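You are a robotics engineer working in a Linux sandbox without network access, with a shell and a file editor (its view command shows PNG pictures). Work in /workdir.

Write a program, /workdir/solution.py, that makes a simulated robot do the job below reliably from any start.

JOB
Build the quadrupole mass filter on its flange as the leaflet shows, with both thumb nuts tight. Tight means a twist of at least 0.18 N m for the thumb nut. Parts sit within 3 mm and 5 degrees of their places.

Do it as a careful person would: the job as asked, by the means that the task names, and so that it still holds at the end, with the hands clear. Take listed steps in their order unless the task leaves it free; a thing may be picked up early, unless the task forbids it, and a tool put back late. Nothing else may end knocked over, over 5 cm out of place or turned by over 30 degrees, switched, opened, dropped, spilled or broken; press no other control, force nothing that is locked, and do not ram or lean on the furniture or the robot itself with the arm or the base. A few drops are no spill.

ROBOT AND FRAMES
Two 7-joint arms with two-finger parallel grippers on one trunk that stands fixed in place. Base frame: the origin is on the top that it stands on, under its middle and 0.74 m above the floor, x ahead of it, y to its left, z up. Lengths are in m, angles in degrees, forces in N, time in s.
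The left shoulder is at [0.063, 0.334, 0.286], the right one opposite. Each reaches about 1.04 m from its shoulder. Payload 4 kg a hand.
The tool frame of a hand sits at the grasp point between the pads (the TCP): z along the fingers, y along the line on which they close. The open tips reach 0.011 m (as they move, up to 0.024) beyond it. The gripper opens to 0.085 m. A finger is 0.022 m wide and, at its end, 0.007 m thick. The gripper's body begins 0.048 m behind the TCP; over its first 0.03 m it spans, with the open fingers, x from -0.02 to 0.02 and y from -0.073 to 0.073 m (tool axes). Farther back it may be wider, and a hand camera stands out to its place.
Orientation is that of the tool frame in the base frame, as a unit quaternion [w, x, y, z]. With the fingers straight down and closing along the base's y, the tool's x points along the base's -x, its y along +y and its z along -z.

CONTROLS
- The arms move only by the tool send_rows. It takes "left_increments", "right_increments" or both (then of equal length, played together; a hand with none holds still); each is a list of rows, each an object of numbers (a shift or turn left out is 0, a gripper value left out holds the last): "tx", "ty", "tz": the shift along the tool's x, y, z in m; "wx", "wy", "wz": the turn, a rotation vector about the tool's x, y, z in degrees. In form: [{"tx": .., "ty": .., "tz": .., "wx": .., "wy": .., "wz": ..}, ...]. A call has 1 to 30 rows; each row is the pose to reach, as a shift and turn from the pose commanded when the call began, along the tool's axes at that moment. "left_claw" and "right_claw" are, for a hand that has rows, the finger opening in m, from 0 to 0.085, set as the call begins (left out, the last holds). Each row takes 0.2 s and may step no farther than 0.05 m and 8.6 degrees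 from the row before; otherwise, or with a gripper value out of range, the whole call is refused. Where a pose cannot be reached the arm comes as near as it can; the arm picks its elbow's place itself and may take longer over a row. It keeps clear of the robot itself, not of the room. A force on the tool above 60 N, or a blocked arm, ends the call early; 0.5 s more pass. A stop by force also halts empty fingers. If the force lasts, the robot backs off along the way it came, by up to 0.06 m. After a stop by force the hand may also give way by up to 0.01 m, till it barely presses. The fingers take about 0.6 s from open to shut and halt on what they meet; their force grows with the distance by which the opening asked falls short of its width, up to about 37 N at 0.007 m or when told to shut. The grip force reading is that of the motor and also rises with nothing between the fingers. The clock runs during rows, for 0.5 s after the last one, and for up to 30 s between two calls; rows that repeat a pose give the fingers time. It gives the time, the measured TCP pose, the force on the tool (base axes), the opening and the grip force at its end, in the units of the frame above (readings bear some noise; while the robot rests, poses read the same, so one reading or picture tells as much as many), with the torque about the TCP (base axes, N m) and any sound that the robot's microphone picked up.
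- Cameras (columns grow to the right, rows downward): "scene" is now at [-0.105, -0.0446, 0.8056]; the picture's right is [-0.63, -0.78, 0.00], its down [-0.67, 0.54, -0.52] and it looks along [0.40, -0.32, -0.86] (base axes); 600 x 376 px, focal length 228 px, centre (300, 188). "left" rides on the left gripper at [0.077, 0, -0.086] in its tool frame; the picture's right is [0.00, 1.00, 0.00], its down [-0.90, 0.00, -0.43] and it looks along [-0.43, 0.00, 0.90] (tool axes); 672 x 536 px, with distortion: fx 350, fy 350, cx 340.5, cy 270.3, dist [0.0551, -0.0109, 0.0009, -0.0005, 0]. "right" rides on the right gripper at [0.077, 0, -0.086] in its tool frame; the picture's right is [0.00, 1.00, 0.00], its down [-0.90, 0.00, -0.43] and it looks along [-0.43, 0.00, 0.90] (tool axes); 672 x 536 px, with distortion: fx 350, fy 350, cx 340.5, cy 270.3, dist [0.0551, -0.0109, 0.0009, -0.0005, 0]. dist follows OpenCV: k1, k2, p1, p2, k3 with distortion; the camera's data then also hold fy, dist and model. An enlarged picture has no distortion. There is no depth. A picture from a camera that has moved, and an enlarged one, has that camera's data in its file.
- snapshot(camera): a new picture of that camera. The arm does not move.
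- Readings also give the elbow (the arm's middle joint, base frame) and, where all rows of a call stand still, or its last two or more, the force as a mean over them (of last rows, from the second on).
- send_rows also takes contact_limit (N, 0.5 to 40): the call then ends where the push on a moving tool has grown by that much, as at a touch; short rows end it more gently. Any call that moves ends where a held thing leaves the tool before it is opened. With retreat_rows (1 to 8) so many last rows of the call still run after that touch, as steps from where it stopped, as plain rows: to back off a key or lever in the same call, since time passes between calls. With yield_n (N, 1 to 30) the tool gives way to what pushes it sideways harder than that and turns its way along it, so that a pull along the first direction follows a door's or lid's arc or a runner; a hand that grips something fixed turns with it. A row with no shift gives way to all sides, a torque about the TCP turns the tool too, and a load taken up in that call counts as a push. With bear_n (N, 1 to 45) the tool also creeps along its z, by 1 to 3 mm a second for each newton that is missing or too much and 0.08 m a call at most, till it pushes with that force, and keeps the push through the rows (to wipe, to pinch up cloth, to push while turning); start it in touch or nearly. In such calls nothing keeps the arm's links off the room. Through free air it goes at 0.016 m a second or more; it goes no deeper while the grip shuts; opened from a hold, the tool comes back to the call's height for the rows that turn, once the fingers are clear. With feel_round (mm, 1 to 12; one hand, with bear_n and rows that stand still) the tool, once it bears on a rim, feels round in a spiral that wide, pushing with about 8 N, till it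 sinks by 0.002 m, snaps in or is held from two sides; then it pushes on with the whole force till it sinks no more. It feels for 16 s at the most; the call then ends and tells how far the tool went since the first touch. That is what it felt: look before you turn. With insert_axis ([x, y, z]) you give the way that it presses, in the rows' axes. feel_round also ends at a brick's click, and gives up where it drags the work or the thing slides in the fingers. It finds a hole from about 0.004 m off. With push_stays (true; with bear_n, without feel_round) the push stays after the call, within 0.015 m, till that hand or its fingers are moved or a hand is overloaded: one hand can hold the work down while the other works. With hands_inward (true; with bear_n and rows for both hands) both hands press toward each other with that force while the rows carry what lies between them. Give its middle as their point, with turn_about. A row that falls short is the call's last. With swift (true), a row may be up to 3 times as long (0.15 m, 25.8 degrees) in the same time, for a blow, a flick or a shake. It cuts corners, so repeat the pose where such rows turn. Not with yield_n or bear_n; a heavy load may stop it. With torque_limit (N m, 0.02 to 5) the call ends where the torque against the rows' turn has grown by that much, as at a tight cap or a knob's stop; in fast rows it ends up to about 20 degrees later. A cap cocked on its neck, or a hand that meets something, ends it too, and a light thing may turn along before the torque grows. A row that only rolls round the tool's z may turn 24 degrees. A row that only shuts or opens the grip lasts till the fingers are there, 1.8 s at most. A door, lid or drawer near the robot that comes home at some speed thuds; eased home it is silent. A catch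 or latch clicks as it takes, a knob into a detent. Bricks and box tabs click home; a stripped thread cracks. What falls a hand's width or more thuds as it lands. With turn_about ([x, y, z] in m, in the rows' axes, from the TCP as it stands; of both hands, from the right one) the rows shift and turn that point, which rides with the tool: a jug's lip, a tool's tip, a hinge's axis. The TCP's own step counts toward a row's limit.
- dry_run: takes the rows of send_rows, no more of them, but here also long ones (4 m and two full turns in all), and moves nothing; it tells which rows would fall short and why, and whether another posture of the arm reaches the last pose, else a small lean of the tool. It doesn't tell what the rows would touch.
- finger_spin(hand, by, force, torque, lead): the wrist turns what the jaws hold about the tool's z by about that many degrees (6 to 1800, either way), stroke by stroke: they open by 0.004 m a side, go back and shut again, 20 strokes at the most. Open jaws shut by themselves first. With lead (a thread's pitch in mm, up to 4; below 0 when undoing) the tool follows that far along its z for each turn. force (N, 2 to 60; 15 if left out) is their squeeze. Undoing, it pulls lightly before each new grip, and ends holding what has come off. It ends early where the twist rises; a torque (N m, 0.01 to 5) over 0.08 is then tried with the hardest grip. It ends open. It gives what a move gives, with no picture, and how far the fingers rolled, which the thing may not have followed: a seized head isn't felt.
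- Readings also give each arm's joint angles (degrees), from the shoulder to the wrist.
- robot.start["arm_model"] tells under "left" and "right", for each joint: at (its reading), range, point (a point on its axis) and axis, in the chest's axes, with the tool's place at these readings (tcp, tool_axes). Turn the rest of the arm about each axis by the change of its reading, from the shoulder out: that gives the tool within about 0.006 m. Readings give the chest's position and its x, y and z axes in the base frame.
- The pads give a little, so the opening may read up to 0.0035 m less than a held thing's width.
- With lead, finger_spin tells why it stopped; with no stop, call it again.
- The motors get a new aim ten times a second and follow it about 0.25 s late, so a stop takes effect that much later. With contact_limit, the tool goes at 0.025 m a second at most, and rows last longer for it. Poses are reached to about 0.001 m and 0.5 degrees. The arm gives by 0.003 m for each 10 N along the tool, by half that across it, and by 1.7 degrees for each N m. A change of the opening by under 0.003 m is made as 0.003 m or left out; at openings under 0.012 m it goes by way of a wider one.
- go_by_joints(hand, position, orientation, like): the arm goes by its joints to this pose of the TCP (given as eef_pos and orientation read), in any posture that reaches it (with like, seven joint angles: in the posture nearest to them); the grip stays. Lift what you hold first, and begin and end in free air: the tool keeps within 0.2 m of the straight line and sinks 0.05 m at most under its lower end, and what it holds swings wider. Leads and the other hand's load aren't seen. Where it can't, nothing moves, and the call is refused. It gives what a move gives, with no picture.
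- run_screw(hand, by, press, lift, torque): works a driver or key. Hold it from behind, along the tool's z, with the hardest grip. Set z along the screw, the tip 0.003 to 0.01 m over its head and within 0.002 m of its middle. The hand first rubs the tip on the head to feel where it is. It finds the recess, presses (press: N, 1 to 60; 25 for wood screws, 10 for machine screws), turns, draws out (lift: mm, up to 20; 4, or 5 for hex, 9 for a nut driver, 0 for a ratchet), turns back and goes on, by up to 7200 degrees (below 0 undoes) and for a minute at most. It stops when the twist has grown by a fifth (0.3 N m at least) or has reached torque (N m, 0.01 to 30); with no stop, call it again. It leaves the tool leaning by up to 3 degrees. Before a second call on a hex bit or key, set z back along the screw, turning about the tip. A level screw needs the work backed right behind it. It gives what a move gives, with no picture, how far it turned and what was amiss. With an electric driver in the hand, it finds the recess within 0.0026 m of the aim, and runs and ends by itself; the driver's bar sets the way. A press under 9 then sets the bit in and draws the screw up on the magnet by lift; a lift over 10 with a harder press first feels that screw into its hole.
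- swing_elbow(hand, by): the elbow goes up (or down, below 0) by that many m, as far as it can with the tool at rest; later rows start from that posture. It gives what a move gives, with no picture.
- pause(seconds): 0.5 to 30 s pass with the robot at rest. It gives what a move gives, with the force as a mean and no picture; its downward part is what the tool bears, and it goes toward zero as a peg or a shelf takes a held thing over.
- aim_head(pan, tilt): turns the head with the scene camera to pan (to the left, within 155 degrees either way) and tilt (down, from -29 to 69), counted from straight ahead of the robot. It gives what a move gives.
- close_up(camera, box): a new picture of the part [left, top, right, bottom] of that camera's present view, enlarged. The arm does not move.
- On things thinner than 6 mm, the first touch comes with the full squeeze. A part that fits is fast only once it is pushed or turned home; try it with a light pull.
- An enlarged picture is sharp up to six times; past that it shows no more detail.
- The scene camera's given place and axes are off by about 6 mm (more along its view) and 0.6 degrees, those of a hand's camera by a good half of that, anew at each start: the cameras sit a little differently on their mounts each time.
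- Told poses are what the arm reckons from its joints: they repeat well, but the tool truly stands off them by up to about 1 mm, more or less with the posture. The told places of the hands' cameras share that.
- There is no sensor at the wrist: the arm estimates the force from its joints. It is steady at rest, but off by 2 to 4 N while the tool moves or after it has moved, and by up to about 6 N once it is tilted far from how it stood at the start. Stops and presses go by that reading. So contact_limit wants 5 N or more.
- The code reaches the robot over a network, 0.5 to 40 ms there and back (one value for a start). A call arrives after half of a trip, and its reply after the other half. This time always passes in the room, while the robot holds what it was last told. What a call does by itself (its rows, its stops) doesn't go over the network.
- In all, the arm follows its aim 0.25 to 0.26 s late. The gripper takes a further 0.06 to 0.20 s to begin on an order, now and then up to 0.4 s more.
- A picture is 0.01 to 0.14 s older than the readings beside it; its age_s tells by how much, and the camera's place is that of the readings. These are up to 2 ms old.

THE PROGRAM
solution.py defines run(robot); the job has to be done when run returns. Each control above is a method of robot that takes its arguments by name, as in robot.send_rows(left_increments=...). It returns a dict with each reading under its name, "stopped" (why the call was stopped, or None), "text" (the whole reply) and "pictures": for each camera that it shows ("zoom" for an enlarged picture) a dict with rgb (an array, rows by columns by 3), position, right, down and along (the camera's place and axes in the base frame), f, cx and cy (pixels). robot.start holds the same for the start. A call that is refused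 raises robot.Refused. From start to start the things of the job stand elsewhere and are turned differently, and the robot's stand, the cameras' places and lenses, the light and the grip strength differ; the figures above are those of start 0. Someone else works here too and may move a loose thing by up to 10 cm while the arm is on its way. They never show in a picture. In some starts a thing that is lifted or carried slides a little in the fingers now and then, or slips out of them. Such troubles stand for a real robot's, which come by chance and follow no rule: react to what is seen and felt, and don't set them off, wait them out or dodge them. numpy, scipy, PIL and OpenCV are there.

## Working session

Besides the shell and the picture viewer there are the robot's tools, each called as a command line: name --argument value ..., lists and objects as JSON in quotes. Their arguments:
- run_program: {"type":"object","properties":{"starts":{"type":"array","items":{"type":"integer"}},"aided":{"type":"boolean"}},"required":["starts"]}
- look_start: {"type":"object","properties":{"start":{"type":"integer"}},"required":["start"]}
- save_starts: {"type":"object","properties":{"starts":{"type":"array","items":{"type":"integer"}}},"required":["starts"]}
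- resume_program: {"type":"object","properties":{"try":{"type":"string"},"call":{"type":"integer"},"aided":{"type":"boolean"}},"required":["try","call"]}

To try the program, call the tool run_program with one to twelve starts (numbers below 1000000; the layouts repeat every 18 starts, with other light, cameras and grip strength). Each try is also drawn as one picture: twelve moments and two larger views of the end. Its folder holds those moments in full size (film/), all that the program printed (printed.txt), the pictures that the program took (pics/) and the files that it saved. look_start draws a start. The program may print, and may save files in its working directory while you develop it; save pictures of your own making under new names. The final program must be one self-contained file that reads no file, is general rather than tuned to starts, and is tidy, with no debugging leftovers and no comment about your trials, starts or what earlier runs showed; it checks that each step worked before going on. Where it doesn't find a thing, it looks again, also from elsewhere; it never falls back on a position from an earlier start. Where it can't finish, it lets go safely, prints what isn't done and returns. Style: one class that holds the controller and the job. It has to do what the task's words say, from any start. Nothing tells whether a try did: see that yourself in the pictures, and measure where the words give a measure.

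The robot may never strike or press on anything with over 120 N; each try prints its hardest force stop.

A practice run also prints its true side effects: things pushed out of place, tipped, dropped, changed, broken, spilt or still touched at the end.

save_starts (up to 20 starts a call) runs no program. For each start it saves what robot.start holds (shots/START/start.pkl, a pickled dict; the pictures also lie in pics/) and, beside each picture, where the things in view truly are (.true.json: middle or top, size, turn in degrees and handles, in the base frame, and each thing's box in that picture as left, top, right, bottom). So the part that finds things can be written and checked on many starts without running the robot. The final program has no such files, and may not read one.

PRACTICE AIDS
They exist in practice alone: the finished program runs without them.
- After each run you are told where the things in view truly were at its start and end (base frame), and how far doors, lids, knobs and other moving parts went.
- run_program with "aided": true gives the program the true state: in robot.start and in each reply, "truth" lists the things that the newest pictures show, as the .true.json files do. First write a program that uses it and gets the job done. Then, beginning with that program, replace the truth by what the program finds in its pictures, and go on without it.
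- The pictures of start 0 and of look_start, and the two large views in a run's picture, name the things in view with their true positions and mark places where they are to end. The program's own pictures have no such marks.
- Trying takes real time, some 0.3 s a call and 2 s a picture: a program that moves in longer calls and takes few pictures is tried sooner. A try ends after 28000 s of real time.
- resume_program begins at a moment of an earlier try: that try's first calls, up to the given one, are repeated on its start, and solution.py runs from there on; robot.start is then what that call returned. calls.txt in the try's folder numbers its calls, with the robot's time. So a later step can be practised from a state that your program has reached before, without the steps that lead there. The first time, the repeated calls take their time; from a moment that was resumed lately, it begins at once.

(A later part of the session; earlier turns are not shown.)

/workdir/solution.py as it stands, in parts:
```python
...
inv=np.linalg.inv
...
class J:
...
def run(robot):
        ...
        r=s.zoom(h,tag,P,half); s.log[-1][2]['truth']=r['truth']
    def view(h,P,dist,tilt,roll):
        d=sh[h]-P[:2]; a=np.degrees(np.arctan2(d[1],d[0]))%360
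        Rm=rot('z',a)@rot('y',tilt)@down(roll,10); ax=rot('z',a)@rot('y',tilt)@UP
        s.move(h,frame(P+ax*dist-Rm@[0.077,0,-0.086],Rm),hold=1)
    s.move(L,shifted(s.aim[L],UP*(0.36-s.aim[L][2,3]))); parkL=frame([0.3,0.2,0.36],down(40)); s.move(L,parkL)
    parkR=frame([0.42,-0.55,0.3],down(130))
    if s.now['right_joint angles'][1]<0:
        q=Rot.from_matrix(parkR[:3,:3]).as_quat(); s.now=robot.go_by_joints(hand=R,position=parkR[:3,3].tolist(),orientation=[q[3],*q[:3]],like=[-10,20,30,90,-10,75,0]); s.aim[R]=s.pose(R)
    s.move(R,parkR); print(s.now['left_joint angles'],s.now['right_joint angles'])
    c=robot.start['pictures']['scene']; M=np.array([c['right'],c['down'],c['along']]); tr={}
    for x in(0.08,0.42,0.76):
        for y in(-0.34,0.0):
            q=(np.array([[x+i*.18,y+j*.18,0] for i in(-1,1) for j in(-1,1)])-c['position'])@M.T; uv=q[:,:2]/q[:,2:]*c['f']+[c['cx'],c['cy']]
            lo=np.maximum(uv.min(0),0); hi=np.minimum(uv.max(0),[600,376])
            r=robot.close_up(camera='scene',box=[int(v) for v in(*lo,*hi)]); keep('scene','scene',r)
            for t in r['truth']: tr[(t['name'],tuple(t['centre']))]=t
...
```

```bash
cd /workdir; rm -rf runs/016_* runs/017_*
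```

```text
(no output)
```

run_program --starts '[6,11,13,17,10,14]' --aided true

```text
start 6: the program ran to its end; ended at 48 s after 36 calls; force stops 0; side effects: none; picture: runs/018_start6/film.png
truly, at the start (base frame, m): entrance lens middle [0.157, -0.245, 0.018], turned 4.0 degrees; white pole collar middle [0.277, -0.237, 0.024], turned 4.0 degrees; pink pole collar middle [0.249, -0.147, 0.022], turned -107.0 degrees; exit lens middle [0.152, -0.169, 0.02], turned 4.0 degrees; pole rod middle [0.677, -0.197, 0.058], turned 35.0 degrees; pole rod middle [0.713, -0.172, 0.058], turned 35.0 degrees; pole rod middle [0.749, -0.147, 0.058], turned 35.0 degrees; pole rod middle [0.785, -0.121, 0.058], turned 35.0 degrees; long sleeve middle [0.709, -0.243, 0.04], turned 35.0 degrees; short spacer middle [0.717, -0.203, 0.016], turned 32.0 degrees; long sleeve middle [0.817, -0.167, 0.04], turned 35.0 degrees; short spacer middle [0.754, -0.178, 0.016], turned -81.0 degrees; thumb nut middle [0.76, -0.253, 0.016], turned -143.0 degrees; thumb nut middle [0.793, -0.211, 0.016], turned 119.0 degrees; blue lab t-shirt middle [0.367, 0.042, 0.044], its own corners (two of the hem, then the upper outer ends) [[0.376, -0.052, 0.004], [0.348, 0.052, 0.002], [0.496, -0.038, 0.012], [0.308, -0.027, 0.001]], the middle of its top edge [0.4, 0.153, 0.004], 12% lying open; quadrupole leaflet middle [0.763, 0.096, 0.133], turned 9.0 degrees
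truly, at the end (base frame, m): entrance lens middle [0.157, -0.245, 0.018], turned 4.0 degrees; white pole collar middle [0.277, -0.237, 0.024], turned 4.0 degrees; pink pole collar middle [0.249, -0.147, 0.022], turned -107.0 degrees; exit lens middle [0.152, -0.169, 0.02], turned 4.0 degrees; pole rod middle [0.677, -0.197, 0.058], turned 35.0 degrees; pole rod middle [0.713, -0.172, 0.058], turned 35.0 degrees; pole rod middle [0.749, -0.147, 0.058], turned 35.0 degrees; pole rod middle [0.785, -0.121, 0.058], turned 35.0 degrees; long sleeve middle [0.709, -0.243, 0.04], turned 35.0 degrees; short spacer middle [0.717, -0.203, 0.016], turned 32.0 degrees; long sleeve middle [0.817, -0.167, 0.04], turned 35.0 degrees; short spacer middle [0.754, -0.178, 0.016], turned -81.0 degrees; thumb nut middle [0.76, -0.253, 0.016], turned -143.0 degrees; thumb nut middle [0.793, -0.211, 0.016], turned 119.0 degrees; lens board middle [0.214, -0.203, 0.008], turned 4.0 degrees; blue lab t-shirt middle [0.367, 0.042, 0.044], its own corners (two of the hem, then the upper outer ends) [[0.376, -0.052, 0.004], [0.348, 0.052, 0.002], [0.496, -0.038, 0.012], [0.308, -0.027, 0.001]], the middle of its top edge [0.4, 0.153, 0.004], 12% lying open
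[4.5, -5.1, -21.1, 101.1, -1.7, 83.8, 114.7] [-2.8, 18.4, 40.1, 89.5, -12.3, 76.7, -5.6]
  SHORT 0.036 ['right hand out of reach, approached as far as the arm can: row 10 (row 10: joint 4 at its end (1 is at the shoulder); short by 0.005 m and 3.0 degrees)']

start 11: the program ran to its end; ended at 47 s after 36 calls; force stops 0; side effects: none; picture: runs/018_start11/film.png
truly, at the start (base frame, m): entrance lens middle [0.149, -0.206, 0.018], turned -10.0 degrees; white pole collar middle [0.236, -0.25, 0.022], turned -52.0 degrees; pink pole collar middle [0.28, -0.152, 0.022], turned -10.0 degrees; exit lens middle [0.162, -0.131, 0.02], turned -10.0 degrees; pole rod middle [0.694, -0.122, 0.058], turned -10.0 degrees; pole rod middle [0.737, -0.13, 0.058], turned -10.0 degrees; long sleeve middle [0.684, -0.178, 0.04], turned -10.0 degrees; short spacer middle [0.727, -0.185, 0.016], turned -10.0 degrees; long sleeve middle [0.814, -0.201, 0.04], turned -10.0 degrees; short spacer middle [0.77, -0.193, 0.016], turned -10.0 degrees; thumb nut middle [0.688, -0.242, 0.016], turned -55.0 degrees; thumb nut middle [0.757, -0.257, 0.016], turned -122.0 degrees; blue lab t-shirt middle [0.367, 0.042, 0.044], its own corners (two of the hem, then the upper outer ends) [[0.376, -0.052, 0.004], [0.348, 0.052, 0.002], [0.496, -0.039, 0.012], [0.308, -0.027, 0.001]], the middle of its top edge [0.4, 0.152, 0.004], 12% lying open; quadrupole leaflet middle [0.821, 0.062, 0.133], turned -12.0 degrees; quadrupole flange middle [0.48, -0.19, 0.077], turned 0.0 degrees
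truly, at the end (base frame, m): entrance lens middle [0.149, -0.206, 0.018], turned -10.0 degrees; white pole collar middle [0.236, -0.25, 0.022], turned -52.0 degrees; pink pole collar middle [0.28, -0.152, 0.022], turned -10.0 degrees; exit lens middle [0.162, -0.131, 0.02], turned -10.0 degrees; pole rod middle [0.694, -0.122, 0.058], turned -10.0 degrees; long sleeve middle [0.684, -0.178, 0.04], turned -10.0 degrees; short spacer middle [0.727, -0.185, 0.016], turned -10.0 degrees; long sleeve middle [0.814, -0.201, 0.04], turned -10.0 degrees; short spacer middle [0.77, -0.193, 0.016], turned -10.0 degrees; thumb nut middle [0.688, -0.242, 0.016], turned -55.0 degrees; thumb nut middle [0.757, -0.257, 0.016], turned -122.0 degrees; lens board middle [0.215, -0.179, 0.008], turned -10.0 degrees; blue lab t-shirt middle [0.367, 0.042, 0.044], its own corners (two of the hem, then the upper outer ends) [[0.376, -0.052, 0.004], [0.348, 0.052, 0.002], [0.496, -0.039, 0.012], [0.308, -0.027, 0.001]], the middle of its top edge [0.4, 0.152, 0.004], 12% lying open; quadrupole flange middle [0.48, -0.19, 0.077], turned 0.0 degrees
[8.0, -5.1, -18.1, 101.3, -1.6, 83.6, 114.3] [-7.0, 17.9, 33.6, 89.0, -10.0, 76.5, -8.0]
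  SHORT 0.036 ['right hand out of reach, approached as far as the arm can: row 10 (row 10: joint 4 at its end (1 is at the shoulder); short by 0.005 m and 3.0 degrees)']

start 13: the program ran to its end; ended at 55 s after 37 calls; force stops 0; side effects: none; picture: runs/018_start13/film.png
truly, at the start (base frame, m): entrance lens middle [0.049, -0.235, 0.018], turned 0.0 degrees; white pole collar middle [0.177, -0.256, 0.022], turned 54.0 degrees; pink pole collar middle [0.169, -0.159, 0.022], turned 0.0 degrees; exit lens middle [0.049, -0.159, 0.02], turned 0.0 degrees; pole rod middle [0.581, -0.128, 0.058], turned 3.0 degrees; pole rod middle [0.625, -0.126, 0.058], turned 3.0 degrees; pole rod middle [0.669, -0.123, 0.058], turned 3.0 degrees; pole rod middle [0.713, -0.12, 0.058], turned 3.0 degrees; long sleeve middle [0.584, -0.184, 0.04], turned 3.0 degrees; short spacer middle [0.659, -0.184, 0.016], turned 70.0 degrees; long sleeve middle [0.716, -0.176, 0.04], turned 3.0 degrees; short spacer middle [0.656, -0.227, 0.016], turned 45.0 degrees; thumb nut middle [0.613, -0.234, 0.016], turned 3.0 degrees; thumb nut middle [0.694, -0.23, 0.016], turned 3.0 degrees; blue lab t-shirt middle [0.267, 0.042, 0.044], its own corners (two of the hem, then the upper outer ends) [[0.276, -0.052, 0.004], [0.248, 0.052, 0.002], [0.396, -0.038, 0.012], [0.208, -0.027, 0.001]], the middle of its top edge [0.3, 0.153, 0.004], 12% lying open; quadrupole flange middle [0.38, -0.19, 0.077], turned 0.0 degrees
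truly, at the end (base frame, m): entrance lens middle [0.049, -0.235, 0.018], turned 0.0 degrees; white pole collar middle [0.177, -0.256, 0.022], turned 54.0 degrees; pink pole collar middle [0.169, -0.159, 0.022], turned 0.0 degrees; exit lens middle [0.049, -0.159, 0.02], turned 0.0 degrees; pole rod middle [0.581, -0.128, 0.058], turned 3.0 degrees; pole rod middle [0.625, -0.126, 0.058], turned 3.0 degrees; pole rod middle [0.669, -0.123, 0.058], turned 3.0 degrees; pole rod middle [0.713, -0.12, 0.058], turned 3.0 degrees; long sleeve middle [0.584, -0.184, 0.04], turned 3.0 degrees; short spacer middle [0.659, -0.184, 0.016], turned 70.0 degrees; long sleeve middle [0.716, -0.176, 0.04], turned 3.0 degrees; short spacer middle [0.656, -0.227, 0.016], turned 45.0 degrees; thumb nut middle [0.613, -0.234, 0.016], turned 3.0 degrees; lens board middle [0.109, -0.197, 0.008], turned 0.0 degrees; blue lab t-shirt middle [0.267, 0.042, 0.044], its own corners (two of the hem, then the upper outer ends) [[0.276, -0.052, 0.004], [0.248, 0.052, 0.002], [0.396, -0.038, 0.012], [0.208, -0.027, 0.001]], the middle of its top edge [0.3, 0.153, 0.004], 12% lying open; quadrupole flange middle [0.38, -0.19, 0.077], turned 0.0 degrees
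[16.8, -5.0, -9.9, 101.3, -1.0, 83.6, 113.4] [-3.7, 18.2, 38.6, 89.4, -11.9, 76.6, -6.6]
  SHORT 0.066 ['right hand out of reach, approached as far as the arm can: row 7 (row 7: joint 4 at its end (1 is at the shoulder); short by 0.003 m and 2.0 degrees)']
  SHORT 0.091 ['right hand out of reach, approached as far as the arm can: row 4 (row 4: joint 4 at its end (1 is at the shoulder); short by 0.005 m and 8.0 degrees)']

start 17: the program ran to its end; ended at 49 s after 36 calls; force stops 0; side effects: none; picture: runs/018_start17/film.png
truly, at the start (base frame, m): entrance lens middle [0.05, -0.228, 0.018], turned 0.0 degrees; white pole collar middle [0.191, -0.261, 0.022], turned 37.0 degrees; pink pole collar middle [0.17, -0.152, 0.022], turned 0.0 degrees; exit lens middle [0.05, -0.152, 0.02], turned 0.0 degrees; pole rod middle [0.581, -0.143, 0.058], turned -9.0 degrees; pole rod middle [0.625, -0.15, 0.058], turned -9.0 degrees; pole rod middle [0.668, -0.157, 0.058], turned -9.0 degrees; pole rod middle [0.711, -0.165, 0.058], turned -9.0 degrees; long sleeve middle [0.572, -0.199, 0.04], turned -9.0 degrees; long sleeve middle [0.702, -0.22, 0.04], turned -9.0 degrees; short spacer middle [0.659, -0.213, 0.016], turned -9.0 degrees; thumb nut middle [0.589, -0.254, 0.016], turned -9.0 degrees; thumb nut middle [0.652, -0.244, 0.016], turned 79.0 degrees; blue lab t-shirt middle [0.267, 0.042, 0.044], its own corners (two of the hem, then the upper outer ends) [[0.276, -0.052, 0.004], [0.248, 0.052, 0.002], [0.396, -0.038, 0.012], [0.208, -0.027, 0.001]], the middle of its top edge [0.3, 0.153, 0.004], 12% lying open; quadrupole flange middle [0.38, -0.19, 0.077], turned 0.0 degrees; quadrupole leaflet middle [0.65, 0.094, 0.133],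 turned 2.0 degrees
truly, at the end (base frame, m): entrance lens middle [0.05, -0.228, 0.018], turned 0.0 degrees; white pole collar middle [0.191, -0.261, 0.022], turned 37.0 degrees; pink pole collar middle [0.17, -0.152, 0.022], turned 0.0 degrees; exit lens middle [0.05, -0.152, 0.02], turned 0.0 degrees; pole rod middle [0.581, -0.143, 0.058], turned -9.0 degrees; pole rod middle [0.625, -0.15, 0.058], turned -9.0 degrees; pole rod middle [0.668, -0.157, 0.058], turned -9.0 degrees; pole rod middle [0.711, -0.165, 0.058], turned -9.0 degrees; long sleeve middle [0.572, -0.199, 0.04], turned -9.0 degrees; long sleeve middle [0.702, -0.22, 0.04], turned -9.0 degrees; short spacer middle [0.659, -0.213, 0.016], turned -9.0 degrees; thumb nut middle [0.589, -0.254, 0.016], turned -9.0 degrees; thumb nut middle [0.652, -0.244, 0.016], turned 79.0 degrees; lens board middle [0.11, -0.19, 0.008], turned 0.0 degrees; blue lab t-shirt middle [0.267, 0.042, 0.044], its own corners (two of the hem, then the upper outer ends) [[0.276, -0.052, 0.004], [0.248, 0.052, 0.002], [0.396, -0.038, 0.012], [0.208, -0.027, 0.001]], the middle of its top edge [0.3, 0.153, 0.004], 12% lying open; quadrupole flange middle [0.38, -0.19, 0.077], turned 0.0 degrees
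[32.7, -5.5, 4.0, 101.9, 0.2, 83.5, 111.2] [-15.8, 16.5, 21.4, 89.1, -6.2, 75.6, -11.9]
  SHORT 0.065 ['right hand out of reach, approached as far as the arm can: row 8 (row 8: joint 4 at its end (1 is at the shoulder); short by 0.012 m and 9.0 degrees)']
  SHORT 0.100 ['right hand out of reach, approached as far as the arm can: row 2 (row 2: joint 4 at its end (1 is at the shoulder); short by 0.003 m and 4.0 degrees)']

start 10: the program ran to its end; ended at 46 s after 36 calls; force stops 0; side effects: none; picture: runs/018_start10/film.png
truly, at the start (base frame, m): entrance lens middle [0.046, -0.227, 0.018], turned -4.0 degrees; white pole collar middle [0.165, -0.235, 0.024], turned -4.0 degrees; pink pole collar middle [0.188, -0.131, 0.02], turned -132.0 degrees; exit lens middle [0.051, -0.152, 0.02], turned -4.0 degrees; pole rod middle [0.583, -0.13, 0.058], turned -5.0 degrees; pole rod middle [0.627, -0.133, 0.058], turned -5.0 degrees; pole rod middle [0.671, -0.137, 0.058], turned -5.0 degrees; pole rod middle [0.715, -0.14, 0.058], turned -5.0 degrees; long sleeve middle [0.579, -0.186, 0.04], turned -5.0 degrees; short spacer middle [0.677, -0.189, 0.016], turned -18.0 degrees; long sleeve middle [0.71, -0.196, 0.04], turned -5.0 degrees; short spacer middle [0.642, -0.257, 0.016], turned 10.0 degrees; thumb nut middle [0.574, -0.232, 0.016], turned 75.0 degrees; thumb nut middle [0.713, -0.238, 0.016], turned -103.0 degrees; quadrupole leaflet middle [0.731, 0.042, 0.133], turned 10.0 degrees; pole board middle [0.644, -0.191, 0.019], turned -5.0 degrees
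truly, at the end (base frame, m): entrance lens middle [0.046, -0.227, 0.018], turned -4.0 degrees; white pole collar middle [0.165, -0.235, 0.024], turned -4.0 degrees; pink pole collar middle [0.188, -0.131, 0.02], turned -132.0 degrees; exit lens middle [0.051, -0.152, 0.02], turned -4.0 degrees; pole rod middle [0.583, -0.13, 0.058], turned -5.0 degrees; pole rod middle [0.627, -0.133, 0.058], turned -5.0 degrees; pole rod middle [0.671, -0.137, 0.058], turned -5.0 degrees; pole rod middle [0.715, -0.14, 0.058], turned -5.0 degrees; long sleeve middle [0.579, -0.186, 0.04], turned -5.0 degrees; short spacer middle [0.677, -0.189, 0.016], turned -18.0 degrees; long sleeve middle [0.71, -0.196, 0.04], turned -5.0 degrees; short spacer middle [0.642, -0.257, 0.016], turned 10.0 degrees; thumb nut middle [0.574, -0.232, 0.016], turned 75.0 degrees; thumb nut middle [0.713, -0.238, 0.016], turned -103.0 degrees; blue lab t-shirt middle [0.267, 0.042, 0.044], its own corners (two of the hem, then the upper outer ends) [[0.276, -0.052, 0.004], [0.248, 0.052, 0.002], [0.396, -0.038, 0.012], [0.208, -0.027, 0.001]], the middle of its top edge [0.3, 0.153, 0.004], 12% lying open; lens board middle [0.108, -0.193, 0.008], turned -4.0 degrees
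[22.3, -5.4, -5.0, 101.8, -0.6, 83.3, 112.8] [-33.9, 16.4, -2.8, 88.3, 0.7, 75.4, -19.0]
  SHORT 0.063 ['right hand out of reach, approached as far as the arm can: row 8 (row 8: joint 4 at its end (1 is at the shoulder); short by 0.011 m and 8.0 degrees)']
  SHORT 0.105 ['right hand out of reach, approached as far as the arm can: row 1 (row 1: joint 4 at its end (1 is at the shoulder); short by 0.002 m and 3.0 degrees)']

start 14: the program ran to its end; ended at 45 s after 36 calls; force stops 0; side effects: none; picture: runs/018_start14/film.png
truly, at the start (base frame, m): entrance lens middle [0.053, -0.21, 0.018], turned -7.0 degrees; white pole collar middle [0.189, -0.239, 0.024], turned 42.0 degrees; pink pole collar middle [0.161, -0.123, 0.021], turned -86.0 degrees; exit lens middle [0.063, -0.135, 0.02], turned -7.0 degrees; pole rod middle [0.58, -0.127, 0.058], turned -2.0 degrees; pole rod middle [0.624, -0.128, 0.058], turned -2.0 degrees; pole rod middle [0.668, -0.13, 0.058], turned -2.0 degrees; pole rod middle [0.712, -0.131, 0.058], turned -2.0 degrees; long sleeve middle [0.578, -0.183, 0.04], turned -2.0 degrees; short spacer middle [0.621, -0.165, 0.016], turned 44.0 degrees; long sleeve middle [0.71, -0.187, 0.04], turned -2.0 degrees; short spacer middle [0.591, -0.156, 0.016], turned -78.0 degrees; thumb nut middle [0.622, -0.223, 0.016], turned -61.0 degrees; thumb nut middle [0.695, -0.257, 0.016], turned 42.0 degrees; quadrupole leaflet middle [0.638, 0.095, 0.133], turned -5.0 degrees; pole board middle [0.644, -0.185, 0.019], turned -2.0 degrees
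truly, at the end (base frame, m): entrance lens middle [0.053, -0.21, 0.018], turned -7.0 degrees; white pole collar middle [0.189, -0.239, 0.024], turned 42.0 degrees; pink pole collar middle [0.161, -0.123, 0.021], turned -86.0 degrees; exit lens middle [0.063, -0.135, 0.02], turned -7.0 degrees; pole rod middle [0.58, -0.127, 0.058], turned -2.0 degrees; pole rod middle [0.624, -0.128, 0.058], turned -2.0 degrees; pole rod middle [0.668, -0.13, 0.058], turned -2.0 degrees; pole rod middle [0.712, -0.131, 0.058], turned -2.0 degrees; long sleeve middle [0.578, -0.183, 0.04], turned -2.0 degrees; short spacer middle [0.621, -0.165, 0.016], turned 44.0 degrees; long sleeve middle [0.71, -0.187, 0.04], turned -2.0 degrees; short spacer middle [0.591, -0.156, 0.016], turned -78.0 degrees; thumb nut middle [0.622, -0.223, 0.016], turned -61.0 degrees; thumb nut middle [0.695, -0.257, 0.016], turned 42.0 degrees; lens board middle [0.118, -0.18, 0.008], turned -7.0 degrees; blue lab t-shirt middle [0.267, 0.042, 0.044], its own corners (two of the hem, then the upper outer ends) [[0.276, -0.052, 0.004], [0.248, 0.052, 0.002], [0.396, -0.039, 0.012], [0.208, -0.027, 0.001]], the middle of its top edge [0.3, 0.152, 0.004], 12% lying open
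[8.6, -5.2, -17.4, 101.4, -1.6, 83.6, 114.3] [-17.9, 16.3, 18.5, 89.2, -5.4, 75.4, -13.1]
  SHORT 0.064 ['right hand out of reach, approached as far as the arm can: row 8 (row 8: joint 4 at its end (1 is at the shoulder); short by 0.012 m and 9.0 degrees)']
  SHORT 0.100 ['right hand out of reach, approached as far as the arm can: row 2 (row 2: joint 4 at its end (1 is at the shoulder); short by 0.003 m and 4.0 degrees)']
```

```bash
cd /workdir
cat > dev/p0_head.py <<'E'
"""Builds the quadrupole mass filter on its flange, as its leaflet shows.

Every thing is found by fitting a model of its edges to the pictures. Poses are 4 x 4 matrices in the
base frame. A thing's own frame lies in the middle of its underside, z up, x along its length.
"""
from itertools import product
from types import SimpleNamespace

import cv2
import numpy as np
from numpy.linalg import inv, norm
from scipy.optimize import least_squares
from scipy.spatial.transform import Rotation

MM = 0.001
UP = np.array([0.0, 0.0, 1.0])
HANDS = ("left", "right")


def turn(axis, degrees):
    return Rotation.from_euler(axis, degrees, degrees=True).as_matrix()


def frame(place=(0, 0, 0), axes=np.eye(3)):
    pose = np.eye(4)
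    pose[:3, :3], pose[:3, 3] = axes, place
    return pose


def shifted(pose, by):
    return frame(pose[:3, 3] + by, pose[:3, :3])


def carry(pose, points):
    return np.asarray(points) @ pose[:3, :3].T + pose[:3, 3]


def unit(vectors):
    return vectors / np.maximum(norm(vectors, axis=-1, keepdims=True), 1e-12)


def azimuth(vector):
    return np.degrees(np.arctan2(vector[1], vector[0]))


def angle(a, b):
    return np.degrees(np.arccos(np.clip(unit(a) @ unit(b), -1, 1)))


def wrap(degrees, period=360):
    return (degrees + period / 2) % period - period / 2


# An edge model has one row for each sample, in mm: point, direction, the normals of the two faces
# that meet there, and the radius by which the edge is rounded.
def samples(points, direction, face_a, face_b, radius=0.0):
    columns = [np.broadcast_to(np.asarray(c, float), np.shape(points)) for c in (points, direction, face_a, face_b)]
    return np.column_stack(columns + [np.full(len(points), radius)])


def circle(radius, z, x=0, y=0, up=1, outer=False, rounding=0.0):
    a = np.linspace(0, 2 * np.pi, int(np.clip(4 * radius, 14, 64)), endpoint=False)
    out = np.column_stack([np.cos(a), np.sin(a), 0 * a])
    return samples(out * radius + (x, y, z), np.cross(UP, out), up * UP, out if outer else up * UP, rounding)


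def line(a, b, face_a, face_b, radius=0.0):
    a, b = np.array(a, float), np.array(b, float)
    count = int(np.clip(norm(b - a) / 2.5, 2, 28))
    return samples(a + np.outer((np.arange(count) + 0.5) / count, b - a), unit(b - a), face_a, face_b, radius)


def shaft(radius, low, high, x=0):
    return np.vstack([line((x, 0, low), (x, 0, high), 0, 0, side * radius) for side in (-1, 1)])


def block(length, width, low, high, x=0, y=0):
    rows = []
    for sign, (z, up) in product((-1, 1), ((low, -UP), (high, UP))):
        across, along = y + sign * width / 2, x + sign * length / 2
        rows.append(line((x - length / 2, across, z), (x + length / 2, across, z), up, (0, sign, 0)))
        rows.append(line((along, y - width / 2, z), (along, y + width / 2, z), up, (sign, 0, 0)))
    return np.vstack(rows)


def plate(height, centre_face=None, rod_faces=()):
    rows = [block(92, 40, 0, height), circle(2.5, 0, up=-1)]
    rows.append(circle(2.5, height) if centre_face is None else centre_face)
    for up in (-1, 1):
        rows += [circle(3.6, height * (up > 0), x, up=up) for x in (-34, 34)]
        rows += [circle(6.35, height * (up > 0), x, y, up) for x, y in product((-8, 8), repeat=2) if up in rod_faces]
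    return np.vstack(rows)


def tube(height):
    ends = [circle(r, height * (up > 0), up=up) for up in (-1, 1) for r in (4.0, 6.6)]
    rims = [circle(6.6, z, up=up, outer=True, rounding=0.4) for z, up in ((0.4, -1), (height - 0.4, 1))]
    return np.vstack(ends + rims + [shaft(7, 1, height - 1)])


BOLT_HOLES = [(52 * np.cos(a), 52 * np.sin(a)) for a in np.radians(np.arange(22.5, 360, 45))]
EDGES = {
    "flange": np.vstack([circle(3.3, 16, x, y) for x, y in BOLT_HOLES] + [circle(60, 16)]),
    "studs": np.vstack([shaft(3, 30, 150, x) for x in (-34, 34)] + [circle(2.1, 153, x) for x in (-34, 34)]),
    "pole board": np.vstack([block(184, 152, 0, 8), block(176, 24, 8, 38, y=56)]),
    "lens board": block(230, 134, 0, 8),
    "entrance lens": plate(3),
    "white collar": plate(16, rod_faces=(1,)),
    "pink collar": plate(12, rod_faces=(-1, 1)),
    "exit lens": plate(3, np.vstack([circle(8, 7, outer=True), circle(4, 7)])),
    "sleeve": tube(64),
    "spacer": tube(15),
    "rod": np.vstack([shaft(6, 2, 98), circle(4, 0, up=-1), circle(4, 100),
                      circle(4, 2, up=-1, outer=True, rounding=2), circle(4, 98, outer=True, rounding=2)]),
    "nut": np.vstack([circle(12.6, 15, outer=True), circle(3.9, 15), circle(12.6, 4, up=-1, outer=True),
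                      circle(3.9, 0, up=-1), shaft(12.6, 4, 15)]),
}
E
cat > dev/p1_vision.py <<'E'
    # ---- Finding things in pictures ----

    @staticmethod
    def project(picture, points):
        local = (points - picture.pose[:3, 3]) @ picture.pose[:3, :3]
        return local[..., :2] / np.maximum(local[..., 2:], 0.01) * picture.f + picture.centre

    @staticmethod
    def visible_edges(edges, pose, eye):
        """The points and directions of those edges of a thing that face the eye."""
        points, along, face_a, face_b = edges[:, 0:3] * MM, edges[:, 3:6], edges[:, 6:9], edges[:, 9:12]
        radius = edges[:, 12:] * MM
        sight = carry(inv(pose), eye) - points
        front_a, front_b = np.sum(face_a * sight, 1) >= 0, np.sum(face_b * sight, 1) > 0
        side = unit(np.cross(along, sight))
        side[np.sum(side * (face_a + face_b), 1) < 0] *= -1
        shown = np.where(radius[:, 0] == 0, front_a | front_b, front_a ^ front_b)
        return carry(pose, (points + radius * side)[shown]), along[shown] @ pose[:3, :3].T

    @staticmethod
    def edge_field(image):
        """For each pixel the edge's direction, at its double angle, with a length of up to 1 for its strength."""
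        smooth = cv2.GaussianBlur(image, (0, 0), 1.0)
        gx, gy = cv2.Sobel(smooth, -1, 1, 0, scale=1 / 8), cv2.Sobel(smooth, -1, 0, 1, scale=1 / 8)
        field = np.dstack([np.mean(gx * gx - gy * gy, 2), np.mean(2 * gx * gy, 2)])
        strength = norm(field, axis=2, keepdims=True)
        return field / (strength + 0.02 * np.sqrt(strength) + 1e-5)

    @staticmethod
    def double_angle(directions):
        x, y = unit(directions).T
        return np.column_stack([y * y - x * x, -2 * x * y])

    def top_view(self, pictures, middle, reach, pixel):
        """The edge field of the level plane through a point, as seen from straight above."""
        steps = np.arange(-int(reach / pixel), int(reach / pixel) + 1) * pixel
        places = np.dstack(np.meshgrid(steps, steps, 0.0)) + middle
        field, weight = np.zeros(places.shape[:2] + (2,), np.float32), np.zeros(places.shape[:2])
        for picture in pictures:
            at = self.project(picture, places).astype(np.float32)
            blur = 0.4 * pixel * picture.f / norm(picture.pose[:3, 3] - middle)
            flat = cv2.remap(cv2.GaussianBlur(picture.log, (0, 0), blur), at, None, cv2.INTER_LINEAR,
                             borderMode=cv2.BORDER_REPLICATE)
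            margin = cv2.remap(picture.margin, at, None, cv2.INTER_NEAREST)
            better = margin > np.maximum(weight, 3)
            field[better], weight[better] = self.edge_field(flat)[better], margin[better]
        return field, places

    def search(self, pictures, edges, rest, level, middle, reach, pixel, yaws, count):
        """The likeliest poses of a thing that rests as given, by those of its edges that lie near a level."""
        field, places = self.top_view(pictures, np.r_[middle[:2], level], reach, pixel)
        best, best_yaw = np.zeros(field.shape[:2]), np.zeros(field.shape[:2])
        for yaw in yaws:
            points, along = self.visible_edges(edges, frame(axes=turn("z", yaw)) @ rest, 10 * UP)
            near = np.abs(points[:, 2] - level) < 4.5 * MM
            cells = np.round(points[near, :2] / pixel).astype(int)
            half = np.abs(cells).max()
            kernel = np.zeros((2 * half + 1, 2 * half + 1, 2), np.float32)
            np.add.at(kernel, (cells[:, 1] + half, cells[:, 0] + half), self.double_angle(along[near, :2]) / near.sum())
            score = sum(cv2.filter2D(field[..., i], -1, kernel[..., i], borderType=cv2.BORDER_CONSTANT) for i in (0, 1))
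            best_yaw[score > best] = yaw
            best = np.maximum(best, score)
        peaks = np.argwhere((best == cv2.dilate(best, np.ones((7, 7)))) & (best > 0.15))
        peaks = sorted(map(tuple, peaks), key=lambda p: -best[p])[:count]
        return [frame(places[p] * (1, 1, 0), turn("z", best_yaw[p])) @ rest for p in peaks]

    @staticmethod
    def nudged(pose, pivot, by):
        """The pose after a shift and a turn about the pivot."""
        rotation = Rotation.from_rotvec(by[3:]).as_matrix()
        return frame(pivot + by[:3] + rotation @ (pose[:3, 3] - pivot), rotation @ pose[:3, :3])

    def rough_fits(self, picture, edges, pose, pivot, spread):
        """A few nudges within the spread that lay the model roughly on the picture's edges."""
        points, along = self.visible_edges(edges, pose, picture.pose[:3, 3])
        points, along = (rows[::len(points) // 120 + 1] for rows in (points, along))
        wanted = self.double_angle(self.project(picture, points + along * MM) - self.project(picture, points))
        pixel = norm(pivot - picture.pose[:3, 3]) / picture.f
        nudges, width = np.zeros((1, 6)), 1.0
        for grain, keep in ((1.0 * MM, 24), (0.6 * MM, 12), (0.35 * MM, 4)):
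            shrink = int(max(1, round(grain / pixel)))
            if shrink not in picture.fields:
                small = cv2.resize(picture.log, None, fx=1 / shrink, fy=1 / shrink, interpolation=cv2.INTER_AREA)
                picture.fields[shrink] = np.pad(self.edge_field(small), ((1, 1), (1, 1), (0, 0)))
            field = picture.fields[shrink]
            for _ in range(2):
                fresh = nudges[self.dice.integers(len(nudges), size=900)] + width * self.dice.normal(size=(900, 6))
                nudges = np.vstack([nudges, fresh])
                moves = nudges @ spread.T
                moved = (points - pivot) @ Rotation.from_rotvec(-moves[:, 3:]).as_matrix() + pivot + moves[:, None, :3]
                at = ((self.project(picture, moved) + 0.5) / shrink + 1).astype(int)
                found = field[at[..., 1].clip(0, field.shape[0] - 1), at[..., 0].clip(0, field.shape[1] - 1)]
                score = np.sum(found * wanted, 2).mean(1) - 0.004 * np.sum(nudges ** 2, 1)
                nudges, width = nudges[np.argsort(-score)[:keep]], width * 0.6
        return nudges

    def edge_offsets(self, picture, edges, pose, reach):
        """For the model's points in view: how far off the nearest clear edge lies, and in which direction."""
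        points, along = self.visible_edges(edges, pose, picture.pose[:3, 3])
        at = self.project(picture, points)
        inside = cv2.remap(picture.margin, at[None].astype(np.float32), None, cv2.INTER_NEAREST)[0] > 3
        if inside.sum() < 12:
            return None
        points, along, at = points[inside], along[inside], at[inside]
        tangent = unit(self.project(picture, points + along * MM) - at)
        normal = tangent[:, ::-1] * (1, -1)
        pixel = ((points - picture.pose[:3, 3]) @ picture.pose[:3, 2]) / picture.f
        span = max(reach / pixel.mean(), 1.2)
        steps = np.arange(-int(4 * span) - 1, int(4 * span) + 2) / 2
        probes = (at[:, None] + normal[:, None] * steps[:, None]).astype(np.float32)
        gx, gy = (cv2.remap(g, probes, None, cv2.INTER_LINEAR) for g in picture.gradient)
        across, aslant = (norm(gx * d[:, None, :1] + gy * d[:, None, 1:], axis=2) for d in (normal, tangent))
        before, here, after = across[:, :-2], across[:, 1:-1], across[:, 2:]
        peak = (here >= before) & (here > after) & (here > 2 * aslant[:, 1:-1]) & (here > picture.grain)
        merit = peak * here / (here + 3 * picture.grain) * np.exp(-0.5 * (steps[1:-1] / span) ** 2)
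        pick = np.arange(len(at)), merit.argmax(1)
        bend = np.maximum(2 * here[pick] - before[pick] - after[pick], 1e-9)
        offset = (steps[1:-1][pick[1]] + 0.25 * (after[pick] - before[pick]) / bend) * pixel
        sideways = unit(np.cross(along, points - picture.pose[:3, 3]))
        sideways *= np.sign(np.sum((sideways @ picture.pose[:3, :2]) * normal, 1))[:, None]
        return SimpleNamespace(points=points, sideways=sideways, offset=offset, merit=merit[pick],
                               pixel=pixel.mean(), share=inside.mean())

    def fit(self, picture, edges, pose, shift, twist, axes=np.eye(3), pivot=None):
        """Fits a model near a pose that may be off by so many mm and degrees along the given axes.

        Gives the pose, and as support the share of the model's edges that the picture shows there.
        """
        pivot = carry(pose, edges[:, :3].mean(0) * MM) if pivot is None else pivot
        spread = np.kron(np.eye(2), axes) * np.r_[np.multiply(shift, MM), np.radians(twist)]
        best = SimpleNamespace(pose=pose, support=0.0, merit=-1.0)
        for nudge in self.rough_fits(picture, edges, pose, pivot, spread):
            for reach in np.array([0.9, 0.6, 0.45, 0.3, 0.2, 0.2, 0.2]) * MM:
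                by = spread @ nudge
                fitted = self.nudged(pose, pivot, by)
                seen = self.edge_offsets(picture, edges, fitted, reach)
                if seen is None:
                    break
                scale = max(reach / 2, 0.6 * seen.pixel)
                weight = (seen.merit > 0) / (1 + (seen.offset / scale) ** 2) / (3 * scale) ** 2
                slope = np.hstack([seen.sideways, np.cross(seen.points - pivot - by[:3], seen.sideways)]) @ spread
                nudge = nudge + np.linalg.solve(slope.T * weight @ slope + np.eye(6),
                                                slope.T * weight @ seen.offset - nudge)
            else:
                met = (seen.merit > 0) * np.exp(-0.5 * (seen.offset / (1.5 * scale)) ** 2)
                support = met.mean() * min(1.0, seen.share / 0.7)
                merit = support + 0.3 * np.mean(met * seen.merit) - 0.004 * nudge @ nudge
                if merit > best.merit:
                    best = SimpleNamespace(pose=self.nudged(pose, pivot, spread @ nudge), support=support, merit=merit)
        return best

    def prepared(self, shot, mount=np.eye(4), hidden=()):
        """A picture with what the fits need; hidden lists the corners of things that block its view."""
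        axes = Rotation.from_matrix(np.column_stack([shot["right"], shot["down"], shot["along"]])).as_matrix()
        log = np.log(np.asarray(shot["rgb"], np.float32) + 30)
        smooth = cv2.GaussianBlur(log, (0, 0), 1.0)
        gradient = [cv2.Sobel(smooth, -1, *order, scale=1 / 8) for order in ((1, 0), (0, 1))]
        picture = SimpleNamespace(rgb=shot["rgb"], log=log, gradient=gradient, fields={}, f=shot["f"],
                                  centre=np.array([shot["cx"], shot["cy"]]) - 0.5,
                                  pose=frame(shot["position"], axes) @ mount,
                                  grain=max(0.004, 2.5 * float(np.median(norm(gradient[0], axis=2)))))
        clear = np.pad(np.ones(np.subtract(log.shape[:2], 2), np.uint8), 1)
        for corners in hidden:
            cv2.fillConvexPoly(clear, cv2.convexHull(self.project(picture, corners).astype(np.int32)), 0)
        picture.margin = cv2.distanceTransform(clear, cv2.DIST_L2, 3)
        return picture
E
cat > dev/off.py <<'E'
import pickle,time,sys,os
os.chdir('/workdir')
import glob
src=open('dev/p0_head.py').read()+'\n\nclass Builder:\n'+''.join(open(f).read()+'\n' for f in sorted(glob.glob('dev/p[1-9]_*.py')))
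exec(compile(src,'src','exec'))
B=object.__new__(Builder); B.dice=np.random.default_rng(0)
np.set_printoptions(precision=2,suppress=True,linewidth=200)
def load(r): return pickle.load(open(f'runs/{r}/log.pkl','rb'))
def draw(pic,items,scale=1):
    im=np.ascontiguousarray(cv2.resize(pic.rgb,None,fx=scale,fy=scale,interpolation=cv2.INTER_CUBIC)[...,::-1])
    for e,T in items:
        P,_=B.visible_edges(e,T,pic.pose[:3,3])
        for u in (B.project(pic,P)+0.5)*scale-0.5: cv2.circle(im,tuple((u*16).astype(int).tolist()),16,(0,0,255),-1,cv2.LINE_AA,4)
    return im
def sheet(ims,cols,w,name='view/a.png'):
    h=int(w*max(i.shape[0]/i.shape[1] for i in ims)); out=np.zeros((h*((len(ims)+cols-1)//cols),w*cols,3),np.uint8)
    for k,i in enumerate(ims):
        j=cv2.resize(i,(w,int(i.shape[0]*w/i.shape[1])),interpolation=cv2.INTER_AREA); out[k//cols*h:k//cols*h+j.shape[0],k%cols*w:k%cols*w+w]=j
    cv2.imwrite(name,out)
def desc(T): return '%s yaw %.1f tilt %.1f'%(T[:3,3]*1e3,azimuth(T[:3,0]),angle(T[:3,2],UP))
E
cat > dev/o1.py <<'E'
exec(open('/workdir/dev/off.py').read())
ims=[]
for s in (6,10,11,13,14,17):
    log=load(f'018_start{s}'); pics=[B.prepared(e[3]) for e in log if e[0]=='scene']; items=[]
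    for k,level,pix,yaws in(('flange',.016,.0015,range(0,45,3)),('pole board',.008,.003,range(0,360,4)),('lens board',.008,.003,range(0,180,3))):
        t=time.time(); c=B.search(pics,EDGES[k],np.eye(4),level,np.array([.42,-.1]),.55,pix,yaws,4); out=[]
        for T in c:
            pic=max(pics,key=lambda p:cv2.remap(p.margin,B.project(p,T[None,:3,3])[None].astype('f4'),None,0)[0,0])
            f=B.fit(pic,EDGES[k],T,(3,3,4),(.5,.5,2)); out.append((f.support,f.pose,pic))
        out.sort(key=lambda o:-o[0]); print(s,k,desc(out[0][1]),np.array([o[0] for o in out]),'%.1fs'%(time.time()-t))
        if s in(6,17): ims.append(draw(out[0][2],[(EDGES[k],out[0][1])]))
sheet(ims,3,530)
E
python3 dev/o1.py
```

```text
6 flange [ 487.24 -180.58   -1.94] yaw 0.6 tilt 0.2 [0.77 0.28 0.27 0.17] 1.3s
6 pole board [ 765.23 -190.53    2.13] yaw 35.8 tilt 0.5 [0.52 0.38 0.38 0.35] 1.8s
6 lens board [ 224.42 -193.89    1.68] yaw 4.6 tilt 0.1 [0.58 0.49 0.43 0.3 ] 1.0s
10 flange [ 378.71 -201.09   -1.82] yaw 0.1 tilt 0.1 [0.76 0.36 0.3  0.3 ] 1.4s
10 pole board [ 641.85 -202.39   -0.1 ] yaw -4.6 tilt 0.4 [0.67 0.4  0.27 0.27] 1.9s
10 lens board [ 107.65 -200.98    0.15] yaw 175.8 tilt 0.1 [0.65 0.43 0.42 0.28] 1.0s
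11 flange [ 488.66 -180.67    0.05] yaw -0.2 tilt 0.3 [0.75 0.25 0.24 0.21] 1.4s
11 pole board [ 757.74 -179.54    2.96] yaw -9.9 tilt 0.4 [0.64 0.39 0.34 0.29] 1.8s
11 lens board [ 220.61 -178.87    3.68] yaw 170.5 tilt 0.2 [0.59 0.5  0.42 0.29] 1.0s
13 flange [ 370.55 -190.71   -1.21] yaw 0.3 tilt 0.1 [0.82 0.34 0.3  0.26] 1.5s
13 pole board [ 636.66 -180.26    0.5 ] yaw 3.6 tilt 0.6 [0.6  0.41 0.35 0.27] 1.9s
13 lens board [ 101.89 -195.27    0.09] yaw 0.2 tilt 0.2 [0.66 0.61 0.45 0.28] 0.9s
14 flange [ 386.03 -197.29    1.24] yaw 0.1 tilt 0.2 [0.74 0.31 0.25 0.24] 1.4s
14 pole board [ 652.92 -192.62    2.31] yaw -1.7 tilt 0.6 [0.64 0.35 0.29 0.28] 1.8s
14 lens board [ 123.81 -184.08   -6.25] yaw 172.7 tilt 0.2 [0.61 0.4  0.31 0.3 ] 1.0s
17 flange [ 398.58 -192.29    2.22] yaw -0.3 tilt 0.4 [0.72 0.29 0.27 0.21] 1.3s
17 pole board [ 661.86 -212.13    3.11] yaw -9.4 tilt 1.1 [0.62 0.47 0.38 0.35] 1.8s
17 lens board [ 125.47 -201.57   -1.  ] yaw 179.5 tilt 0.0 [0.64 0.57 0.46 0.35] 0.9s
```

View /workdir/view/a.png

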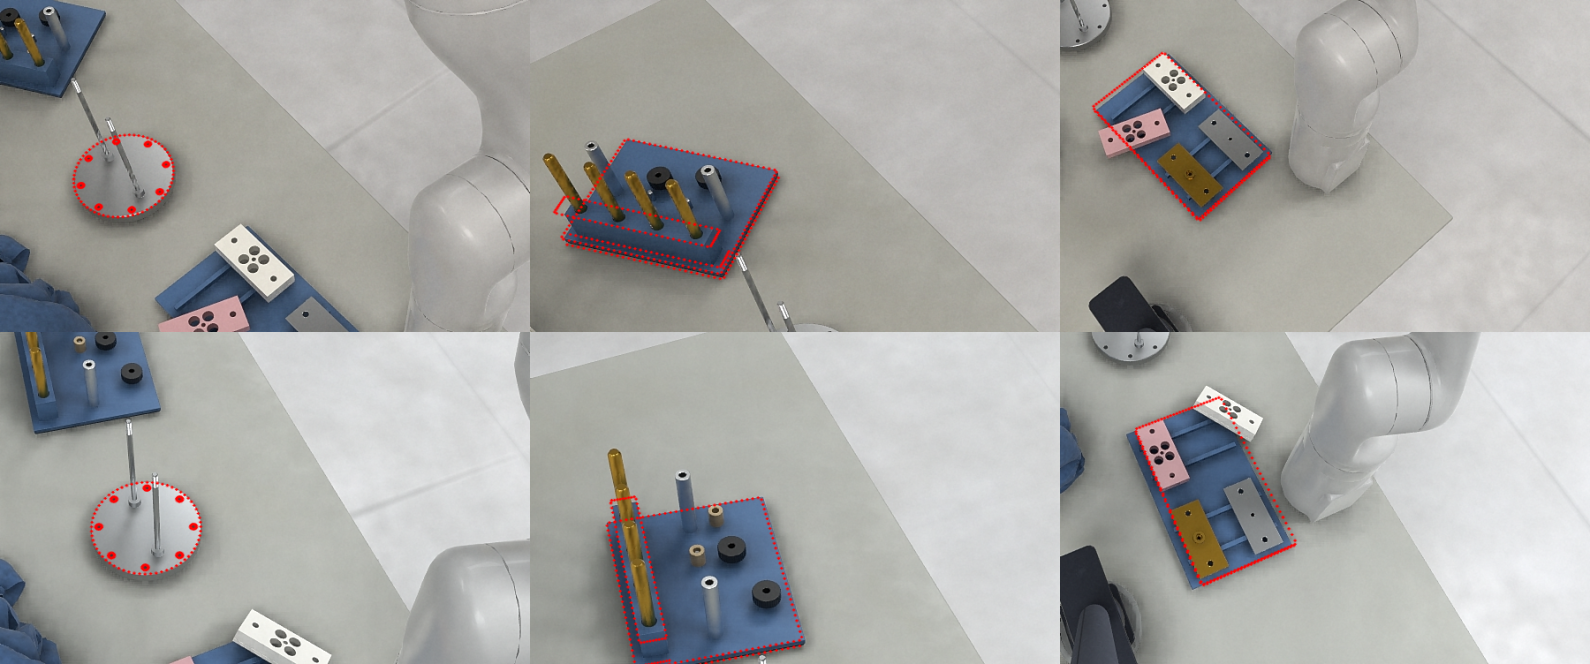

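```bash
cd /workdir; cat >> dev/p1_vision.py <<'E'

    @staticmethod
    def solve_mount(sightings, flange):
        """The camera's true place on its mount, and the flange's pose, from several views of the flange."""
        def poses(x):
            return (frame(x[:3], Rotation.from_rotvec(x[3:6]).as_matrix()),
                    frame(flange[:3, 3] + x[6:9], Rotation.from_rotvec(x[9:]).as_matrix() @ flange[:3, :3]))

        def misfit(x):
            mount, pose = poses(x)
            errors = [inv(pose) @ camera @ mount @ seen for camera, seen in sightings]
            rows = [np.r_[e[:3, 3] / (0.3 * MM), Rotation.from_matrix(e[:3, :3]).as_rotvec() / 0.0007] for e in errors]
            return np.concatenate(rows + [x[:3] / (5 * MM), x[3:6] / 0.01, [pose[2, 3] / MM], x[9:11] / 0.002])

        solved = least_squares(misfit, np.zeros(12), x_scale=MM, loss="soft_l1", f_scale=2)
        return *poses(solved.x), np.abs(solved.fun[:6 * len(sightings)]).max()
E
cat >> dev/off.py <<'E'
FL=np.vstack([EDGES['flange'],EDGES['studs']])
def calib(log,hand,x,verbose=True):
    sight=[]; ims=[]
    for e in log:
        if e[0]!='F' or e[1]!=hand: continue
        pic=B.prepared(e[3]); c=B.search([pic],EDGES['flange'],np.eye(4),.016,np.array([x,-.19]),.1,.001,range(-22,23,3),1)
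        f=B.fit(pic,FL,c[0],(1.5,1.5,4),(.7,.7,1.5)); f=B.fit(pic,FL,f.pose,(1.5,1.5,4),(.7,.7,1.5)); sight.append((pic.pose,inv(pic.pose)@f.pose)); ims.append(draw(pic,[(FL,f.pose)]))
        if verbose: print('%.2f'%f.support,end=' ')
    m,F,err=B.solve_mount(sight,frame((x,-.19,0)))
    if verbose: print(hand,m[:3,3]*1e3,Rotation.from_matrix(m[:3,:3]).as_rotvec(degrees=True),desc(F),'err %.1f'%err)
    return m,F,ims
E
cat > dev/o1.py <<'E'
exec(open('/workdir/dev/off.py').read())
M={}
for s in (6,10,11,13,14,17,4):
    log=load(f'018_start{s}' if s!=4 else '007_start4'); t=time.time()
    for h in HANDS: m,F,ims=calib(log,h,.48 if s in(6,11) else .38); M[s,h]=m
    print(s,time.time()-t)
    if s==13: sheet(ims,2,672)
pickle.dump(M,open('dev/mounts.pkl','wb'))
E
python3 dev/o1.py
```

```text
0.80 0.80 0.78 0.77 left [-2.15 -1.77  0.78] [ 0.1  -0.62 -0.05] [ 480.04 -189.8     0.73] yaw 0.1 tilt 0.1 err 1.1
0.67 0.68 0.66 0.68 right [ 0.36 -0.61 -6.41] [-0.06  0.32 -0.14] [ 480.62 -189.55    0.45] yaw 0.0 tilt 0.0 err 2.3
6 2.380086660385132
0.78 0.74 0.79 0.77 left [1.53 0.35 5.95] [-0.04  0.03  0.19] [ 379.85 -190.      0.04] yaw 0.1 tilt 0.1 err 1.1
0.72 0.70 0.70 0.70 right [ 3.96 -1.7  -3.85] [ 0.11 -0.2   0.14] [ 381.   -188.85   -0.15] yaw -0.1 tilt 0.2 err 2.2
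10 2.47584867477417
0.80 0.79 0.77 0.75 left [-1.69  2.58  0.42] [0.19 0.06 0.11] [ 479.96 -189.33    0.03] yaw 0.0 tilt 0.0 err 1.3
0.74 0.77 0.74 0.79 right [ 0.86 -0.66  0.83] [-0.12 -0.03  0.12] [ 479.44 -191.55    1.18] yaw -0.1 tilt 0.2 err 2.1
11 2.4524998664855957
0.74 0.66 0.73 0.72 left [ 1.74 -0.18  0.53] [ 0.02 -0.21  0.03] [ 379.5  -190.45    0.2 ] yaw 0.1 tilt 0.0 err 2.6
0.65 0.66 0.69 0.62 right [-1.38 -0.27  1.43] [-0.03 -0.14  0.44] [ 379.87 -190.29    0.27] yaw -0.2 tilt 0.0 err 1.5
13 2.4688241481781006
0.72 0.62 0.74 0.67 left [ 0.69 -0.37  3.53] [ 0.22  0.48 -0.  ] [ 379.66 -189.7     0.05] yaw 0.1 tilt 0.0 err 1.6
0.69 0.73 0.72 0.69 right [-0.21  0.44 -4.49] [ 0.33 -0.74  0.75] [ 379.48 -189.3     0.79] yaw -0.3 tilt 0.1 err 7.2
14 2.318922758102417
0.78 0.73 0.79 0.74 left [-1.93 -1.41 -6.81] [ 0.07 -0.06 -0.15] [ 379.97 -189.94    0.42] yaw 0.2 tilt 0.1 err 1.6
0.71 0.72 0.73 0.71 right [-1.49 -1.93 -0.57] [ 0.18 -0.01 -0.02] [ 379.61 -188.96    1.12] yaw -0.1 tilt 0.2 err 4.2
17 2.650869846343994
0.72 0.70 0.74 0.75 0.51 0.73 0.71 left [-0.37 -0.93 -4.53] [ 0.05 -0.46  0.05] [ 380.89 -189.75    4.54] yaw 0.0 tilt 0.0 err 9.8
0.74 0.73 0.75 0.75 0.80 0.61 0.77 0.73 0.79 0.76 right [-2.98  1.92  3.42] [-0.26  0.39  0.15] [ 379.72 -189.89    0.09] yaw 0.1 tilt 0.0 err 6.0
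4 5.827396392822266
```

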